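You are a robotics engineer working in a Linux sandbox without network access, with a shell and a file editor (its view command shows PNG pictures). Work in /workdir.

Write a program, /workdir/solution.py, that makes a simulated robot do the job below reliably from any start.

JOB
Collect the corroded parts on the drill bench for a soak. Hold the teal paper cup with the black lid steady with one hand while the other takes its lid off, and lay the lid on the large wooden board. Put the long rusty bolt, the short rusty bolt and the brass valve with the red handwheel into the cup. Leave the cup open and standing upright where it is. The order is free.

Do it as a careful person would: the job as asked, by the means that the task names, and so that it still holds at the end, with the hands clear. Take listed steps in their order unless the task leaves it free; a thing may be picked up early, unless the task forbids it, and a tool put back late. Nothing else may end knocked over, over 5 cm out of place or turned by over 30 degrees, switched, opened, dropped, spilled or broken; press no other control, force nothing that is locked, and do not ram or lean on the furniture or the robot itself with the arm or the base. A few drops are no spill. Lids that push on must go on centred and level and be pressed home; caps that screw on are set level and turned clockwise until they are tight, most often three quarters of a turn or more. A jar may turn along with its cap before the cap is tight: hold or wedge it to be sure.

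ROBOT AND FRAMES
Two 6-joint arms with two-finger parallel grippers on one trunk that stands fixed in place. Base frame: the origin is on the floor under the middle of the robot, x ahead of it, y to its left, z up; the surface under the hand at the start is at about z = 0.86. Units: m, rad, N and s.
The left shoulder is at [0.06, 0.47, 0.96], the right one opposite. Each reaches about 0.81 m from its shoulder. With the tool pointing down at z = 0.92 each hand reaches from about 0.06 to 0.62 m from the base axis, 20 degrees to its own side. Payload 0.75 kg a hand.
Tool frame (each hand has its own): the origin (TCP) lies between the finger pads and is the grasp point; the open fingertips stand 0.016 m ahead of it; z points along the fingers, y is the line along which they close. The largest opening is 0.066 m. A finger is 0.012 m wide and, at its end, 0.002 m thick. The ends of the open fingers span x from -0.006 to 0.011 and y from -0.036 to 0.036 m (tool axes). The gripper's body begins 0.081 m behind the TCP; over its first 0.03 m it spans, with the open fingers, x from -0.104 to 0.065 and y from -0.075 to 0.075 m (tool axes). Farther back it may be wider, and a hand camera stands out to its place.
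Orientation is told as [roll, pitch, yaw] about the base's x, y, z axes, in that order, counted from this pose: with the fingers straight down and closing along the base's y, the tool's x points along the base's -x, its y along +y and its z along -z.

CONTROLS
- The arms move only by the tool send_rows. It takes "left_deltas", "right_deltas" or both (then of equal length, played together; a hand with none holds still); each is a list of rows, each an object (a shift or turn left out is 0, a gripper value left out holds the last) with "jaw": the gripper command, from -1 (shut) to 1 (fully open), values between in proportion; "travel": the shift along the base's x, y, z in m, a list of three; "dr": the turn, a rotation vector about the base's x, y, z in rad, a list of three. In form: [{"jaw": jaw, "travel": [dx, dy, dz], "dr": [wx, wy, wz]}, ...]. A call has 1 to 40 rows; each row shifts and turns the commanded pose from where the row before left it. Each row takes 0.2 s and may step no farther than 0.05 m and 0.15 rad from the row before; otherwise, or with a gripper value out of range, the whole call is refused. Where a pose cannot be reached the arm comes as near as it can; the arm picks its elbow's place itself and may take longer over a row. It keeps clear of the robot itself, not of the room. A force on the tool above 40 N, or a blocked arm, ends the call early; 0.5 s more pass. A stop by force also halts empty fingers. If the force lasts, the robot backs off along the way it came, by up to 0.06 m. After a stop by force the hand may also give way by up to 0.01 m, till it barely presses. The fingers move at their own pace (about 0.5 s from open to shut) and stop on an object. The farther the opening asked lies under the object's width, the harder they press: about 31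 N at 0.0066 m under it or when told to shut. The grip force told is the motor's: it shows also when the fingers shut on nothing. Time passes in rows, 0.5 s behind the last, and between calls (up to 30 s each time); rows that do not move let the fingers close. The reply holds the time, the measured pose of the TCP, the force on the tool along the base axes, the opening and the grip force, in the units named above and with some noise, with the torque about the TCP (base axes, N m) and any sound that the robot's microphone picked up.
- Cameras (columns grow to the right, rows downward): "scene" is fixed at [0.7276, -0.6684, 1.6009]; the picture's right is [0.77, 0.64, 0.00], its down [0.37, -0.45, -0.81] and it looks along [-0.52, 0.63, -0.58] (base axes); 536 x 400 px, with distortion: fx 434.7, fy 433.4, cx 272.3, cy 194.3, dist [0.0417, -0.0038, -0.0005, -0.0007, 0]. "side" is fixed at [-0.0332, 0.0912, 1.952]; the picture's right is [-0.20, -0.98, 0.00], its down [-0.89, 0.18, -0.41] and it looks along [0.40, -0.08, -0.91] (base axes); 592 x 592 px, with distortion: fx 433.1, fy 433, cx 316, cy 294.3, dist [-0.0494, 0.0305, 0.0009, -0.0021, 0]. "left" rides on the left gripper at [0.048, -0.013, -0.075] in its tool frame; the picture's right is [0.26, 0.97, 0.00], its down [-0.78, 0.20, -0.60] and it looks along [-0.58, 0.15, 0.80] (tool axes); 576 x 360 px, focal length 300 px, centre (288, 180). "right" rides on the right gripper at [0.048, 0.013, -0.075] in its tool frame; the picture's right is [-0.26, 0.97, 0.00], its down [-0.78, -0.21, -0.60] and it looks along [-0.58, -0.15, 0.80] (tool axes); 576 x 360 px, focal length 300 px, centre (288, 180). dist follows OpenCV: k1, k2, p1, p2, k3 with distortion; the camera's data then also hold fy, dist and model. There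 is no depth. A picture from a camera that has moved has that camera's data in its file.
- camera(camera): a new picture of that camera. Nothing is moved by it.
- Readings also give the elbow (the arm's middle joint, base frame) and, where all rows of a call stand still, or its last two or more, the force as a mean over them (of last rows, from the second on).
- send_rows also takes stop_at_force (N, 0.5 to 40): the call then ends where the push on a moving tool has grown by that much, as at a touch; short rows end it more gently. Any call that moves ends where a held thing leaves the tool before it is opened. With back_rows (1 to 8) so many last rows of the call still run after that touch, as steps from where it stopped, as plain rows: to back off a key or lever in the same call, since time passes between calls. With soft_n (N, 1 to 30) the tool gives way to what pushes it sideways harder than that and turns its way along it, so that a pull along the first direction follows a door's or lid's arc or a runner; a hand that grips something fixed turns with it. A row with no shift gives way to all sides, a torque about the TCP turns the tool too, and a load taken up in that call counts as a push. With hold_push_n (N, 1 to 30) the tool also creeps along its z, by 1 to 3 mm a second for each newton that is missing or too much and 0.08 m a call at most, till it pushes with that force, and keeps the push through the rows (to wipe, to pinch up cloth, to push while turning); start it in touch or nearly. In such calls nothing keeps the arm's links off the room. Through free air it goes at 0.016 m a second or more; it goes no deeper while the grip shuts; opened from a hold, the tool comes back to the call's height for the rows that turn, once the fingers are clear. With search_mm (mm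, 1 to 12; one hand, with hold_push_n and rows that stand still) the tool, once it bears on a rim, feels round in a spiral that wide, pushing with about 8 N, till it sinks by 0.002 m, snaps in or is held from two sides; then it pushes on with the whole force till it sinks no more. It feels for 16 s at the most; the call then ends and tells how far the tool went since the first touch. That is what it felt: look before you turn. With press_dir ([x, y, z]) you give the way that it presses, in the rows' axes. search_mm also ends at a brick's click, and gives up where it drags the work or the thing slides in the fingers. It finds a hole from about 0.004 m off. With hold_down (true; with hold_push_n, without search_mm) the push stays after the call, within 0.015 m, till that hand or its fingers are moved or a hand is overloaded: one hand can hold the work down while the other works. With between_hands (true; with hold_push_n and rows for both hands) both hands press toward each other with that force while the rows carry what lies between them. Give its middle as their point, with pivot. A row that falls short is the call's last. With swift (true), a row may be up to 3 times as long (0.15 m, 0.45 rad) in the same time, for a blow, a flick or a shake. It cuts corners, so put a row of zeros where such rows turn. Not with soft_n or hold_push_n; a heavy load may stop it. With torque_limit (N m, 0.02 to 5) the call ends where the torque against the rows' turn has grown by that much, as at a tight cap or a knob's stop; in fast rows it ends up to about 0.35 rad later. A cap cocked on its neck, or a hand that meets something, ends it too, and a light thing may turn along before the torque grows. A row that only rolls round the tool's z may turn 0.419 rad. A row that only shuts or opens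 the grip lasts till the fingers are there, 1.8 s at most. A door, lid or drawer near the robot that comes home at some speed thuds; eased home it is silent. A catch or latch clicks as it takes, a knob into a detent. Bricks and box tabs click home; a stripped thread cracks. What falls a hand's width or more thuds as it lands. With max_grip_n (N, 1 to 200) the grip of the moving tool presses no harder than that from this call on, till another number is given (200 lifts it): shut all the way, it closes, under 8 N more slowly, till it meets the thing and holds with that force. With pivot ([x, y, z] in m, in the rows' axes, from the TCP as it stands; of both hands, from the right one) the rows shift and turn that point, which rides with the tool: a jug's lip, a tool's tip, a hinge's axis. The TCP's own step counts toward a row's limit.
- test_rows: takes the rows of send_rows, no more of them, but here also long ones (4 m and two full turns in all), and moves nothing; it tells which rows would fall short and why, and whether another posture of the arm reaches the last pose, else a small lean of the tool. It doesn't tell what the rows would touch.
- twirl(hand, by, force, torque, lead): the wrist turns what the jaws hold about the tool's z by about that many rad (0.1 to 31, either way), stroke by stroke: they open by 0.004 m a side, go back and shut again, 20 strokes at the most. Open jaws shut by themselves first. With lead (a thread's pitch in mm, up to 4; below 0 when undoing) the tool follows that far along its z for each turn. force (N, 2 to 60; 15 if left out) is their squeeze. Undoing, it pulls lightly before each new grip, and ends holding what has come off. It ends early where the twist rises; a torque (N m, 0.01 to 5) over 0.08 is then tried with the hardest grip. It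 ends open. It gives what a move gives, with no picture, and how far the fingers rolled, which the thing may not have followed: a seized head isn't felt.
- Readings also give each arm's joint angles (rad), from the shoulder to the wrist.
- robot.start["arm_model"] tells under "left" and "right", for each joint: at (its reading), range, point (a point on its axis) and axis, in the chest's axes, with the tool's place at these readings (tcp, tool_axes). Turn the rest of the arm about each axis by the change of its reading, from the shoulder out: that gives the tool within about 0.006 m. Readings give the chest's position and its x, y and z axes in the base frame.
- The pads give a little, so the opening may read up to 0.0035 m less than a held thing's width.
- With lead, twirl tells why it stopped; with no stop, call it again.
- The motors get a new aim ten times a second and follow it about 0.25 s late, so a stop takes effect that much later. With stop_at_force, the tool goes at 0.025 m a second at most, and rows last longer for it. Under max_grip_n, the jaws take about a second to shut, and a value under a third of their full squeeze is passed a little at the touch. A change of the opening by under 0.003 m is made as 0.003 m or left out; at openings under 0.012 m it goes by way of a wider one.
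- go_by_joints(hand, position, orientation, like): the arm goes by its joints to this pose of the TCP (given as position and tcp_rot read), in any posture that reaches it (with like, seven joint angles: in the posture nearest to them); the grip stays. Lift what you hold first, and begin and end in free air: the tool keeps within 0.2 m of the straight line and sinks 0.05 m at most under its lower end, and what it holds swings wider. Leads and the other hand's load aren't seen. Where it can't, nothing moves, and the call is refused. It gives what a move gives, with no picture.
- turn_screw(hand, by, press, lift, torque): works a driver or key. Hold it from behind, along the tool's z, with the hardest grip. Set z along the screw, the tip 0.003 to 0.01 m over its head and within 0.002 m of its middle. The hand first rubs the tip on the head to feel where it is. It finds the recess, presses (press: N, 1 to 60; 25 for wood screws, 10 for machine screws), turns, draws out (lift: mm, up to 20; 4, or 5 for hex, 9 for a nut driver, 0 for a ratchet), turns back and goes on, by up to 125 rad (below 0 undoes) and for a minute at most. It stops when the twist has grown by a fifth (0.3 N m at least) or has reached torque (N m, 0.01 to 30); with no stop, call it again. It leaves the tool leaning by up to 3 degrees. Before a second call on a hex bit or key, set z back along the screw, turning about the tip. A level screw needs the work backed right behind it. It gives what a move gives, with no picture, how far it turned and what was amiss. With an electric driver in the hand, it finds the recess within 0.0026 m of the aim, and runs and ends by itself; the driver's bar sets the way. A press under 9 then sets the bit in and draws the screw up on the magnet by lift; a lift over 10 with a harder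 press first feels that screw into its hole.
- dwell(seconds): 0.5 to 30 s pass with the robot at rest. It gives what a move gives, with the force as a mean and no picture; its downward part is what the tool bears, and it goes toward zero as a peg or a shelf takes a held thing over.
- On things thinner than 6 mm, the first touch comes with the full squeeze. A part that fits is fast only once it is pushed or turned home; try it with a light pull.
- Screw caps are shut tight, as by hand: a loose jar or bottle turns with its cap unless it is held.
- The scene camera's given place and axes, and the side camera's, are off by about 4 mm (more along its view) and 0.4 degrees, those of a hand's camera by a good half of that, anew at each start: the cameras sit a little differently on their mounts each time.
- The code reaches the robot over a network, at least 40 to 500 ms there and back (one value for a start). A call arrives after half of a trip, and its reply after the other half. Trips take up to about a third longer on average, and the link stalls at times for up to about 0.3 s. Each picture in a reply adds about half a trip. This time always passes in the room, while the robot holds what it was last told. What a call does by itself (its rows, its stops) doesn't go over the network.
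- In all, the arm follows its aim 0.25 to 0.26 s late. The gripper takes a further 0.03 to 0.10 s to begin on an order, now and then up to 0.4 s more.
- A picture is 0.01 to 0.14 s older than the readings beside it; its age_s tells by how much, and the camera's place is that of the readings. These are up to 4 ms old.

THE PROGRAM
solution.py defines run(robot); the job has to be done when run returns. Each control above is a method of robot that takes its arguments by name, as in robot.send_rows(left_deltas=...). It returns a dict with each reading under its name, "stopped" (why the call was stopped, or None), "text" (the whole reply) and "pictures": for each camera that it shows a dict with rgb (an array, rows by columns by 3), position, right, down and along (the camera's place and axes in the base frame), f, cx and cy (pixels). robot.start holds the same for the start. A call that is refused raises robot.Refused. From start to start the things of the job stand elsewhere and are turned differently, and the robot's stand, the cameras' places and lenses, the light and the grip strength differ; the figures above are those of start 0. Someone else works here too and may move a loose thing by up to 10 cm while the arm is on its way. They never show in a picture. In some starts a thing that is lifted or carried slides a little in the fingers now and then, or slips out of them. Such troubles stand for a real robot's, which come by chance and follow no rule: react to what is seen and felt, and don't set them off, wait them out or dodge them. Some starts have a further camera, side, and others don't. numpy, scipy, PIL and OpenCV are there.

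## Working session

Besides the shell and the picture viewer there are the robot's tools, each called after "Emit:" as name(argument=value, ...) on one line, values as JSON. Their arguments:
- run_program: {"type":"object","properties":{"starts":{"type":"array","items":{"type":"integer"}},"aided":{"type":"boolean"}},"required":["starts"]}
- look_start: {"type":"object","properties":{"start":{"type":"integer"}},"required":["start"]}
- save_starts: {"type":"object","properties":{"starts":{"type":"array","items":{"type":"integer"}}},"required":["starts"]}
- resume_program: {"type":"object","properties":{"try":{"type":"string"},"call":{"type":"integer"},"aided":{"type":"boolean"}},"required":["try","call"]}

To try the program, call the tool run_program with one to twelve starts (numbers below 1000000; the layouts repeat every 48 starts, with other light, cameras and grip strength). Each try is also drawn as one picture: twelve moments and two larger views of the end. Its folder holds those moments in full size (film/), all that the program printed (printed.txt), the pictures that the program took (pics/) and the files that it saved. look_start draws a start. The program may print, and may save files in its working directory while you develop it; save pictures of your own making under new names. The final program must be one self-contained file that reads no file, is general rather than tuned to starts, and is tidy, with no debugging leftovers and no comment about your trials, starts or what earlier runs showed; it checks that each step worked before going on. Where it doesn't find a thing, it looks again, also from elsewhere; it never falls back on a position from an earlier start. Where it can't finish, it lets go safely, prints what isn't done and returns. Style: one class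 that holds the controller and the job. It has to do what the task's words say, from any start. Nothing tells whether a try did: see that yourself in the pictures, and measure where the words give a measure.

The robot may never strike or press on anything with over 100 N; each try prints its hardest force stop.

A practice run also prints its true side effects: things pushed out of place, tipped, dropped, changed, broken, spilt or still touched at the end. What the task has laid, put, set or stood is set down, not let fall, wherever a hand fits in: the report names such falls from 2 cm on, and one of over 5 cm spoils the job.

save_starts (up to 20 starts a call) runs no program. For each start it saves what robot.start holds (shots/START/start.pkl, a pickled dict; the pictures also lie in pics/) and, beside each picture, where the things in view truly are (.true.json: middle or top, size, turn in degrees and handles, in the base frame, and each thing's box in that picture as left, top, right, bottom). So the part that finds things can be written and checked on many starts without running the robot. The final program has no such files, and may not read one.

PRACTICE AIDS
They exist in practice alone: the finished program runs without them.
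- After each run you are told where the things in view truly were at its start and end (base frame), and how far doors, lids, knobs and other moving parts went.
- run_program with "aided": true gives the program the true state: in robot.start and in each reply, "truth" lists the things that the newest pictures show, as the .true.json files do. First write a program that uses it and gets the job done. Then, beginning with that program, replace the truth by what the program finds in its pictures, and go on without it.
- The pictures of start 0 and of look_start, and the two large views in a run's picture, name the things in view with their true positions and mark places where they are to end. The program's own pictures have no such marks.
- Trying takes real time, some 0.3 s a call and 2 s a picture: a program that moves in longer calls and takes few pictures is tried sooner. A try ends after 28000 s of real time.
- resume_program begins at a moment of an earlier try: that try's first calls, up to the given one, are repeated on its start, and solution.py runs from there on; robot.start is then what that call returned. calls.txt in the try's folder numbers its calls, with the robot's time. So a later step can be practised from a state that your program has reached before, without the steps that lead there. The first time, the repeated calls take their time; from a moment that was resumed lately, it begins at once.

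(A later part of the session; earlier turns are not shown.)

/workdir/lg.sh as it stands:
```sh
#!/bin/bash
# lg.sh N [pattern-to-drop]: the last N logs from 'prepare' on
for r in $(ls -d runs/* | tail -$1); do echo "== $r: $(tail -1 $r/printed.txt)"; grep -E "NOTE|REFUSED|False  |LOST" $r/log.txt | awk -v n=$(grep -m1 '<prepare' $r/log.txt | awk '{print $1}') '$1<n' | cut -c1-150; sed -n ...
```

Emit:
run_program(starts=[102,103,106,113], aided=true)

```text
start 102: the program ran to its end; ended at 206 s after 144 calls; force stops 0; side effects: none; picture: runs/044_start102/film.png
truly, at the start (base frame, m): paper coffee cup middle [0.383, 0.197, 0.941], turned 81.0 degrees; long rusty bolt middle [0.412, 0.029, 0.868], turned -146.0 degrees; short rusty bolt middle [0.445, -0.244, 0.868], turned 69.0 degrees; tarnished brass valve middle [0.554, -0.187, 0.888], turned 105.0 degrees; drill vise screw middle [0.453, 0.555, 1.07], turned to -0.0 degrees (shut 0.0, open 2520.0); drill vise jaw middle [0.53, 0.555, 1.069], slid to -0.0 (shut 0.0, open 0.028); drill press chuck middle [0.585, 0.555, 1.212], turned to 0.0 degrees (shut 0.0, open 360.0); cup lid middle [0.383, 0.197, 1.032], turned 81.0 degrees; drill press table middle [0.59, 0.555, 1.041], slid to 0.06 (shut 0.0, open 0.08); drill press feed lever middle [0.62, 0.469, 1.33], turned to -0.0 degrees (shut 0.0, open 160.0); pine block middle [0.55, -0.331, 0.875], turned 0.0 degrees; table crank middle [0.72, 0.483, 1.068], turned to -0.0 degrees (shut -2160.0, open 720.0)
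truly, at the end (base frame, m): paper coffee cup middle [0.385, 0.2, 0.941], turned 81.0 degrees; long rusty bolt middle [0.412, 0.029, 0.868], turned -146.0 degrees; short rusty bolt middle [0.445, -0.244, 0.868], turned 69.0 degrees; tarnished brass valve middle [0.554, -0.187, 0.888], turned 105.0 degrees; drill vise screw middle [0.453, 0.555, 1.07], turned to -0.0 degrees (shut 0.0, open 2520.0); drill vise jaw middle [0.53, 0.555, 1.069], slid to -0.0 (shut 0.0, open 0.028); cup lid middle [0.408, 0.225, 1.03], turned 86.0 degrees; drill press chuck middle [0.585, 0.555, 1.212], turned to 0.0 degrees (shut 0.0, open 360.0); drill press table middle [0.59, 0.555, 1.041], slid to 0.06 (shut 0.0, open 0.08); drill press feed lever middle [0.62, 0.469, 1.33], turned to -0.0 degrees (shut 0.0, open 160.0)
truly, parts that move: drill vise screw turns from 0 (shut) to 2520 (open) degrees: -0 at the start, -0 to -0 on the way, -0 at the end; drill vise jaw slides from 0 (shut) to 28 (open) mm: -0 at the start, -0 to -0 on the way, -0 at the end; drill press chuck turns from 0 (shut) to 360 (open) degrees: 0 at the start, 0 to 0 on the way, 0 at the end; drill press table slides from 0 (shut) to 80 (open) mm: 60 at the start, 60 to 60 on the way, 60 at the end; drill press feed lever turns from 0 (shut) to 160 (open) degrees: -0 at the start, -0 to -0 on the way, -0 at the end; table crank turns from -2160 (shut) to 720 (open) degrees: -0 at the start, -0 to -0 on the way, -0 at the end; belt cover turns from 0 (shut) to 100 (open) degrees: -0 at the start, -0 to -0 on the way, -0 at the end; drill press switch turns from 0 (shut) to 50 (open) degrees: -0 at the start, -0 to -0 on the way, -0 at the end
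Not done, or not seen to be: opening the cup; laying the lid on the board; putting the long bolt into the cup; putting the short bolt into the cup; putting the valve into the cup

start 103: the program ran to its end; ended at 362 s after 247 calls; force stops 0; side effects: none; picture: runs/044_start103/film.png
truly, at the start (base frame, m): paper coffee cup middle [0.453, 0.087, 0.941], turned -113.0 degrees; long rusty bolt middle [0.363, -0.188, 0.868], turned -47.0 degrees; short rusty bolt middle [0.439, -0.362, 0.868], turned 164.0 degrees; tarnished brass valve middle [0.324, -0.388, 0.888], turned 122.0 degrees; drill vise screw middle [0.453, 0.455, 1.07], turned to -0.0 degrees (shut 0.0, open 2520.0); drill vise jaw middle [0.53, 0.455, 1.069], slid to -0.0 (shut 0.0, open 0.028); drill press switch middle [0.52, 0.455, 1.331], turned to -0.0 degrees (shut 0.0, open 50.0); drill press table middle [0.59, 0.455, 1.041], slid to 0.06 (shut 0.0, open 0.08); cup lid middle [0.453, 0.087, 1.032], turned -113.0 degrees; drill press feed lever middle [0.62, 0.369, 1.33], turned to -0.0 degrees (shut 0.0, open 160.0); table crank middle [0.72, 0.383, 1.068], turned to -0.0 degrees (shut -2160.0, open 720.0)
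truly, at the end (base frame, m): paper coffee cup middle [0.455, 0.083, 0.941], turned -111.0 degrees; long rusty bolt middle [0.456, 0.093, 0.92], turned -19.0 degrees; short rusty bolt middle [0.469, 0.077, 0.905], turned 34.0 degrees; tarnished brass valve middle [0.458, 0.084, 1.009], turned -21.0 degrees; drill vise screw middle [0.453, 0.455, 1.07], turned to -0.0 degrees (shut 0.0, open 2520.0); drill press switch middle [0.52, 0.455, 1.331], turned to -0.0 degrees (shut 0.0, open 50.0); drill vise jaw middle [0.53, 0.455, 1.069], slid to -0.0 (shut 0.0, open 0.028); drill press table middle [0.59, 0.455, 1.041], slid to 0.06 (shut 0.0, open 0.08); drill press feed lever middle [0.62, 0.369, 1.33], turned to -0.0 degrees (shut 0.0, open 160.0)
truly, parts that move: drill vise screw turns from 0 (shut) to 2520 (open) degrees: -0 at the start, -0 to -0 on the way, -0 at the end; drill vise jaw slides from 0 (shut) to 28 (open) mm: -0 at the start, -0 to -0 on the way, -0 at the end; drill press switch turns from 0 (shut) to 50 (open) degrees: -0 at the start, -0 to -0 on the way, -0 at the end; drill press table slides from 0 (shut) to 80 (open) mm: 60 at the start, 60 to 60 on the way, 60 at the end; drill press feed lever turns from 0 (shut) to 160 (open) degrees: -0 at the start, -0 to -0 on the way, -0 at the end; table crank turns from -2160 (shut) to 720 (open) degrees: -0 at the start, -0 to -0 on the way, -0 at the end; drill press chuck turns from 0 (shut) to 360 (open) degrees: 0 at the start, 0 to 0 on the way, 0 at the end; belt cover turns from 0 (shut) to 100 (open) degrees: -0 at the start, -0 to -0 on the way, -0 at the end
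The job is done.

start 106: the program ran to its end; ended at 602 s after 428 calls; force stops 0; side effects: none; picture: runs/044_start106/film.png
truly, at the start (base frame, m): paper coffee cup middle [0.452, 0.321, 0.941], turned 45.0 degrees; long rusty bolt middle [0.343, 0.112, 0.868], turned 160.0 degrees; short rusty bolt middle [0.493, -0.053, 0.868], turned -177.0 degrees; tarnished brass valve middle [0.47, -0.206, 0.888], turned 165.0 degrees; cup lid middle [0.452, 0.321, 1.032], turned 45.0 degrees; pine block middle [0.55, -0.311, 0.875], turned 0.0 degrees; drill vise screw middle [0.453, 0.655, 1.07], turned to -0.0 degrees (shut 0.0, open 2520.0); drill press feed lever middle [0.62, 0.569, 1.33], turned to -0.0 degrees (shut 0.0, open 160.0); drill press switch middle [0.52, 0.655, 1.331], turned to -0.0 degrees (shut 0.0, open 50.0)
truly, at the end (base frame, m): paper coffee cup middle [0.455, 0.324, 0.941], turned 43.0 degrees; long rusty bolt middle [0.459, 0.324, 0.919], turned 72.0 degrees; short rusty bolt middle [0.456, 0.322, 0.99], turned -100.0 degrees; tarnished brass valve middle [0.455, 0.337, 1.025], turned 120.0 degrees; drill vise screw middle [0.453, 0.655, 1.07], turned to -0.0 degrees (shut 0.0, open 2520.0); drill press switch middle [0.52, 0.655, 1.331], turned to -0.0 degrees (shut 0.0, open 50.0); drill vise jaw middle [0.53, 0.655, 1.069], slid to -0.0 (shut 0.0, open 0.028); drill press chuck middle [0.585, 0.655, 1.212], turned to 0.0 degrees (shut 0.0, open 360.0); drill press quill middle [0.585, 0.655, 1.303], slid to -0.0 (shut 0.0, open 0.07); drill press feed lever middle [0.62, 0.569, 1.33], turned to -0.0 degrees (shut 0.0, open 160.0)
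truly, parts that move: drill vise screw turns from 0 (shut) to 2520 (open) degrees: -0 at the start, -0 to -0 on the way, -0 at the end; drill press feed lever turns from 0 (shut) to 160 (open) degrees: -0 at the start, -0 to -0 on the way, -0 at the end; drill press switch turns from 0 (shut) to 50 (open) degrees: -0 at the start, -0 to -0 on the way, -0 at the end; drill vise jaw slides from 0 (shut) to 28 (open) mm: -0 at the start, -0 to -0 on the way, -0 at the end; drill press chuck turns from 0 (shut) to 360 (open) degrees: 0 at the start, 0 to 0 on the way, 0 at the end; drill press quill slides from 0 (shut) to 70 (open) mm: -0 at the start, -0 to -0 on the way, -0 at the end; drill press table slides from 0 (shut) to 80 (open) mm: 60 at the start, 60 to 60 on the way, 60 at the end; table crank turns from -2160 (shut) to 720 (open) degrees: -0 at the start, -0 to -0 on the way, -0 at the end
The job is done.

start 113: the program ran to its end; ended at 556 s after 425 calls; force stops 1, the hardest at 40 N; side effects: none; picture: runs/044_start113/film.png
truly, at the start (base frame, m): paper coffee cup middle [0.519, 0.32, 0.941], turned 136.0 degrees; long rusty bolt middle [0.301, 0.17, 0.868], turned -130.0 degrees; short rusty bolt middle [0.278, -0.057, 0.868], turned -37.0 degrees; tarnished brass valve middle [0.411, -0.089, 0.888], turned -140.0 degrees; cup lid middle [0.519, 0.32, 1.032], turned 136.0 degrees; drill vise screw middle [0.403, 0.505, 1.07], turned to -0.0 degrees (shut 0.0, open 2520.0); drill press switch middle [0.47, 0.505, 1.331], turned to -0.0 degrees (shut 0.0, open 50.0); drill vise jaw middle [0.48, 0.505, 1.069], slid to -0.0 (shut 0.0, open 0.028); drill press feed lever middle [0.57, 0.419, 1.33], turned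 to -0.0 degrees (shut 0.0, open 160.0); drill press chuck middle [0.535, 0.505, 1.212], turned to 0.0 degrees (shut 0.0, open 360.0); drill press quill middle [0.535, 0.505, 1.303], slid to -0.0 (shut 0.0, open 0.07); drill press table middle [0.54, 0.505, 1.041], slid to 0.06 (shut 0.0, open 0.08)
truly, at the end (base frame, m): paper coffee cup middle [0.53, 0.319, 0.941], turned 166.0 degrees; long rusty bolt middle [0.363, 0.135, 0.868], turned -131.0 degrees; short rusty bolt middle [0.278, -0.057, 0.868], turned -37.0 degrees; tarnished brass valve middle [0.53, 0.322, 0.909], turned 101.0 degrees; drill vise screw middle [0.403, 0.505, 1.07], turned to -0.0 degrees (shut 0.0, open 2520.0); drill press switch middle [0.47, 0.505, 1.331], turned to -0.0 degrees (shut 0.0, open 50.0); drill vise jaw middle [0.48, 0.505, 1.069], slid to -0.0 (shut 0.0, open 0.028); drill press chuck middle [0.535, 0.505, 1.212], turned to 0.0 degrees (shut 0.0, open 360.0); drill press quill middle [0.535, 0.505, 1.303], slid to -0.0 (shut 0.0, open 0.07); drill press table middle [0.54, 0.505, 1.041], slid to 0.06 (shut 0.0, open 0.08); drill press feed lever middle [0.57, 0.419, 1.33], turned to -0.0 degrees (shut 0.0, open 160.0)
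truly, parts that move: drill vise screw turns from 0 (shut) to 2520 (open) degrees: -0 at the start, -0 to -0 on the way, -0 at the end; drill press switch turns from 0 (shut) to 50 (open) degrees: -0 at the start, -0 to -0 on the way, -0 at the end; drill vise jaw slides from 0 (shut) to 28 (open) mm: -0 at the start, -0 to -0 on the way, -0 at the end; drill press feed lever turns from 0 (shut) to 160 (open) degrees: -0 at the start, -0 to -0 on the way, -0 at the end; drill press chuck turns from 0 (shut) to 360 (open) degrees: 0 at the start, 0 to 0 on the way, 0 at the end; drill press quill slides from 0 (shut) to 70 (open) mm: -0 at the start, -0 to -0 on the way, -0 at the end; drill press table slides from 0 (shut) to 80 (open) mm: 60 at the start, 60 to 60 on the way, 60 at the end; table crank turns from -2160 (shut) to 720 (open) degrees: -0 at the start, -0 to -0 on the way, -0 at the end
Not done, or not seen to be: putting the short bolt into the cup
```

```bash
cd /workdir; W=150 ./lg.sh 4 | awk '!/sight left False/' | head -150
```

```text
== runs/044_start102: Not done, or not seen to be: opening the cup; laying the lid on the board; putting the long bolt into the cup; putting the short bolt into the cup; putting the valve into the cup
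 77 110 <hold_cup() True cup[384,197,941]y80t0 lid[384,197,1032]y80t0
 87 124 <move_cup(..) True cup[362,161,942]y80t0 lid[362,161,1032]y80t0
 95 134 <bring_cup_in_reach() True cup[363,160,942]y80t0 lid[363,160,1033]y80t0
112 156 NOTE send_rows ['heard: pop']
117 167 inhand lid send_rows [19,9,55] op 0.0 16.7 dip 13 xup 0.01 t 1
119 170 inhand lid send_rows [20,44,73] op 0.0 16.9 dip 13 xup 0.01 t 1
119 170 <take_lid(0) False cup[363,159,941]y80t0 lid[386,187,1030]y85t1
134 191 <move_cup([array([0.3823, 0.1982])]) True cup[385,200,943]y81t1 lid[407,226,1032]y86t1
144 206 END ['long bolt', 'short bolt', 'valve'] cpu20 cup[385,200,941]y81t0 lid[408,225,1030]y86t0 long bolt[412,29,868]y-146t3 short bolt[445,-244,8
== runs/044_start103: The job is done.
 69 102 sight left True True 1.0 [452,82,941] [ 0. -0.1] cup[453,87,941]y-113t0
 71 105 sight left True True 1.0 [455,86,941] [ 0. -0.1] cup[453,87,941]y-113t0
 82 120 <hold_cup() True cup[455,85,941]y-111t0 lid[455,85,1032]y-111t0
 98 142 NOTE send_rows ['heard: pop']
103 152 inhand lid send_rows [-4,5,46] op 0.016 9.3 dip 13 xup 0.0 t 19
105 156 <take_lid(0) True cup[456,83,941]y-111t1 lid[464,88,1078]y-107t19
119 178 <lay_lid(0.89) True cup[456,83,941]y-111t1 lid[593,-98,898]y-128t0
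139 207 inhand long bolt send_rows [-31,1,29] op 0.0109 33.1 dip 61 xup -0.48 t 2
142 212 <pick(right,long bolt) {end=3.14 roll=0.00 tilt=0.50 lean=0.00} cup[455,83,941]y-111t0 long bolt[396,-244,945]y-47t2
150 222 hover long bolt 6 dip 29.0 q [ 71. -92. -33.] F 20.0
154 230 NOTE send_rows ['heard: thud']
155 232 <put_in_cup({end=3.14 roll=0.00 tilt=0.50 lean=0.00}) True cup[455,83,941]y-111t0 long bolt[455,93,920]y-169t90
157 233 sight right False 0 [458,83,941] [0. 0.] cup[455,83,941]y-111t0
167 250 inhand short bolt send_rows [-12,0,13] op 0.0109 32.6 dip 75 xup -0.25 t 4
170 256 <pick(right,short bolt) {end=3.14 roll=0.00 tilt=0.25 lean=0.00} cup[455,83,941]y-111t0 short bolt[403,-335,956]y164t3
176 265 hover short bolt 3 dip 14.0 q [ 82. 136. 25.] F 8.0
178 269 NOTE send_rows ['heard: thud']
179 271 <put_in_cup({end=3.14 roll=0.00 tilt=0.25 lean=0.00}) True cup[455,82,941]y-111t0 short bolt[467,78,906]y31t82
191 290 inhand valve send_rows [-24,-2,-4] op 0.0308 33.2 dip 76 xup -0.25 t 0
194 295 <pick(right,valve) {end=3.14 roll=0.00 tilt=0.25 lean=0.00} cup[455,82,941]y-111t0 valve[334,-362,974]y123t5
203 309 SLID valve 6 dip 20.0 q [60. 69. 32.] F 11.0
210 317 hover valve 1 dip 19.0 q [54. 54. 36.] F 21.0
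216 327 <put_in_cup({end=3.14 roll=0.00 tilt=0.25 lean=0.00}) True cup[455,82,941]y-111t0 valve[457,84,1009]y-31t90
218 329 sight right False 0 [457,80,941] [-0.2 -0.2] cup[455,82,941]y-111t0
228 339 <look_for_strays() None cup[455,82,941]y-111t0 valve[457,84,1009]y-24t90
232 343 <lid_on_board() True cup[455,82,941]y-111t0 valve[458,84,1009]y-35t90
245 362 END [] cpu36 cup[455,83,941]y-111t0 lid[593,-98,898]y-128t0 long bolt[456,93,920]y-19t90 short bolt[469,77,905]y34t77 valve[458,84,1009]y-21t9
== runs/044_start106: The job is done.
 73 99 <hold_cup() True cup[451,322,941]y45t0 lid[451,321,1032]y45t0
 86 122 <move_cup(..) True cup[437,127,941]y45t0 lid[437,127,1032]y45t0
 93 132 <bring_cup_in_reach() True cup[437,127,941]y45t0 lid[437,127,1032]y45t0
108 150 NOTE send_rows ['heard: pop']
113 160 inhand lid send_rows [3,-6,51] op 0.0163 8.6 dip 12 xup 0.0 t 23
115 163 <take_lid(0) True cup[438,127,941]y45t0 lid[441,137,1076]y42t23
129 185 <lay_lid(0.89) True cup[438,127,941]y45t0 lid[583,88,898]y31t0
159 233 inhand long bolt send_rows [-24,3,21] op 0.01 22.8 dip 66 xup -0.23 t 5
164 239 <pick(right,long bolt) {end=3.14 roll=0.00 tilt=0.25 lean=-0.35} cup[438,126,941]y45t0 long bolt[314,65,950]y159t7
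164 239 OFFBENCH [297,132,995]
166 245 inhand long bolt send_rows [-29,-6,24] op 0.0096 22.8 dip -7 xup 0.99 t 108
172 250 hover long bolt 2 dip 14.0 q [ 75. 55. -20.] F 8.0
174 255 NOTE send_rows ['heard: thud']
175 257 <put_in_cup({end=3.14 roll=0.00 tilt=0.25 lean=-0.35}) True cup[438,126,941]y45t0 long bolt[442,133,920]y72t90
193 280 inhand short bolt send_rows [-16,6,20] op 0.0111 23.2 dip 61 xup -0.48 t 3
197 285 <pick(right,short bolt) {end=3.14 roll=0.00 tilt=0.50 lean=0.00} cup[438,126,941]y45t0 short bolt[445,-78,946]y-178t3
199 289 inhand short bolt go_by_joints [-16,-3,26] op 0.0107 23.1 dip -8 xup 0.97 t 123
205 294 hover short bolt 4 dip 27.0 q [65. 89. 32.] F 7.0
208 301 <put_in_cup({end=3.14 roll=0.00 tilt=0.50 lean=0.00}) True cup[438,126,941]y45t0 short bolt[440,124,996]y-100t159
210 302 sight right False 0 [439,121,941] [-0. 0.1] cup[438,126,941]y45t0
221 319 <pick(right,valve) None cup[438,126,941]y45t0 valve[426,-285,888]y162t0
235 334 <survey(['valve'],[466,-211]) True 
245 353 inhand valve send_rows [-31,7,-3] op 0.03 22.9 dip 76 xup -0.24 t 0
248 358 <pick(right,valve) {end=0.00 roll=0.00 tilt=0.25 lean=0.00} cup[438,126,941]y45t0 valve[412,-300,976]y163t0
250 361 inhand valve go_by_joints [-26,0,1] op 0.03 23.7 dip 32 xup 0.64 t 70
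258 368 hover valve 4 dip 14.0 q [56. 51. 19.] F 14.0
267 381 hover valve 0 dip 14.0 q [54. 49. 20.] F 11.0
276 394 hover valve 3 dip 11.0 q [55. 49. 20.] F 8.0
288 412 hover valve 2 dip 10.0 q [51. 70. 32.] F 13.0
297 425 hover valve 5 dip 6.0 q [52. 74. 32.] F 8.0
302 435 <put_in_cup({end=0.00 roll=0.00 tilt=0.25 lean=0.00}) False cup[436,114,941]y43t0 valve[441,126,1066]y81t83
306 441 inhand valve go_by_joints [-29,6,-8] op 0.0292 23.4 dip 76 xup -0.24 t 9
312 451 <put_back({end=0.00 roll=0.00 tilt=0.25 lean=0.00}) True cup[436,114,941]y43t0 valve[424,-283,888]y163t0
318 456 <survey(['valve'],[422,-289]) True 
329 473 <pick(right,valve) {end=3.14 roll=0.00 tilt=0.25 lean=0.00} cup[436,114,941]y43t0 valve[409,-298,976]y164t1
331 476 inhand valve go_by_joints [-26,-1,1] op 0.0296 23.0 dip 32 xup 0.64 t 70
338 482 hover valve 4 dip 16.0 q [56. 51. 19.] F 11.0
349 497 SLID valve 6 dip 10.0 q [54. 79. 31.] F 11.0
353 501 hover valve 1 dip 9.0 q [51. 73. 32.] F 26.0
362 514 SLID valve 7 dip 3.0 q [54. 78. 31.] F 26.0
367 519 hover valve 0 dip 3.0 q [56. 95. 31.] F 9.0
373 530 <put_in_cup({end=3.14 roll=0.00 tilt=0.25 lean=0.00}) True cup[435,114,941]y43t0 valve[438,127,1027]y85t82
375 531 sight right False 0 [439,121,941] [-0. 0.1] cup[435,114,941]y43t0
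381 537 <look_for_strays() None cup[435,114,941]y43t0 valve[438,127,1027]y85t82
384 540 <lid_on_board() True cup[435,114,941]y43t0 valve[438,127,1027]y85t82
394 552 sight left True True 1.0 [437,107,941] [-0. 0.1] cup[435,114,941]y43t0
405 567 <hold_cup() True cup[436,113,941]y43t0 lid[583,88,898]y31t0
418 589 <move_cup([array([0.4572, 0.3156])]) True cup[455,324,941]y43t0 lid[583,88,898]y31t0
427 602 END [] cpu58 cup[455,324,941]y43t0 lid[583,88,898]y31t0 long bolt[459,324,919]y72t68 short bolt[456,322,990]y-100t156 valve[455,337,1025]y120t
== runs/044_start113: Not done, or not seen to be: putting the short bolt into the cup
145 184 <hold_cup() True cup[521,320,941]y137t0 lid[522,321,1032]y137t0
157 206 <move_cup(..) True cup[471,105,941]y137t0 lid[471,105,1032]y137t0
165 215 <bring_cup_in_reach() True cup[471,104,941]y137t0 lid[471,104,1032]y137t0
179 234 NOTE send_rows ['heard: pop']
184 243 inhand lid send_rows [9,-1,46] op 0.0154 7.8 dip 12 xup -0.01 t 13
186 247 <take_lid(0) True cup[472,104,941]y137t0 lid[473,114,1079]y138t13
200 267 <lay_lid(0.89) True cup[472,104,941]y137t0 lid[552,-50,898]y111t0
232 309 NOTE send_rows stopped in row 1 (right hand): the force on the to []
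235 314 <pick(right,long bolt) {end=3.14 roll=0.00 tilt=0.75 lean=0.00} cup[472,102,941]y136t0 long bolt[306,168,868]y-131t3
235 314 OFFBENCH [269,94,946]
236 316 OFFBENCH [282,172,1200]
237 319 OFFBENCH [281,173,1197]
244 327 SLID long bolt 32 dip 59.0 q [53. 29. 32.] F 19.0
249 332 hover long bolt 0 dip 59.0 q [54. 27. 35.] F 7.0
252 340 <put_in_cup({end=3.14 roll=0.00 tilt=0.75 lean=0.00}) True cup[472,102,941]y136t0 long bolt[306,168,868]y-131t3
254 341 sight right False 0 [480,99,941] [0.3 0.4] cup[472,102,941]y136t0
337 430 <survey(['short bolt'],None) False 
350 448 inhand valve send_rows [-26,5,-3] op 0.0298 23.2 dip 76 xup -0.24 t 0
353 453 <pick(right,valve) {end=0.00 roll=0.00 tilt=0.25 lean=0.00} cup[472,102,941]y136t0 valve[396,-127,976]y-141t1
355 459 inhand valve send_rows [-29,-7,-4] op 0.0298 22.2 dip 6 xup 0.99 t 98
361 465 hover valve 3 dip 16.0 q [53. 47. 20.] F 10.0
365 472 NOTE send_rows ['heard: thud']
366 474 <put_in_cup({end=0.00 roll=0.00 tilt=0.25 lean=0.00}) True cup[474,101,941]y132t0 valve[475,104,904]y68t85
373 480 <look_for_strays() None cup[474,101,941]y132t0 valve[475,104,904]y68t85
376 483 <lid_on_board() True cup[474,101,941]y132t0 valve[475,104,904]y68t85
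400 516 <hold_cup() True cup[478,97,942]y132t1 lid[552,-50,898]y111t0
416 543 <move_cup([array([0.5302, 0.3184])]) True cup[530,319,941]y166t0 lid[552,-50,898]y111t0
425 556 END ['short bolt'] cpu50 cup[530,319,941]y166t0 lid[552,-50,898]y111t0 long bolt[363,135,868]y-131t3 short bolt[278,-57,868]y-37t4 valve[530,3
```

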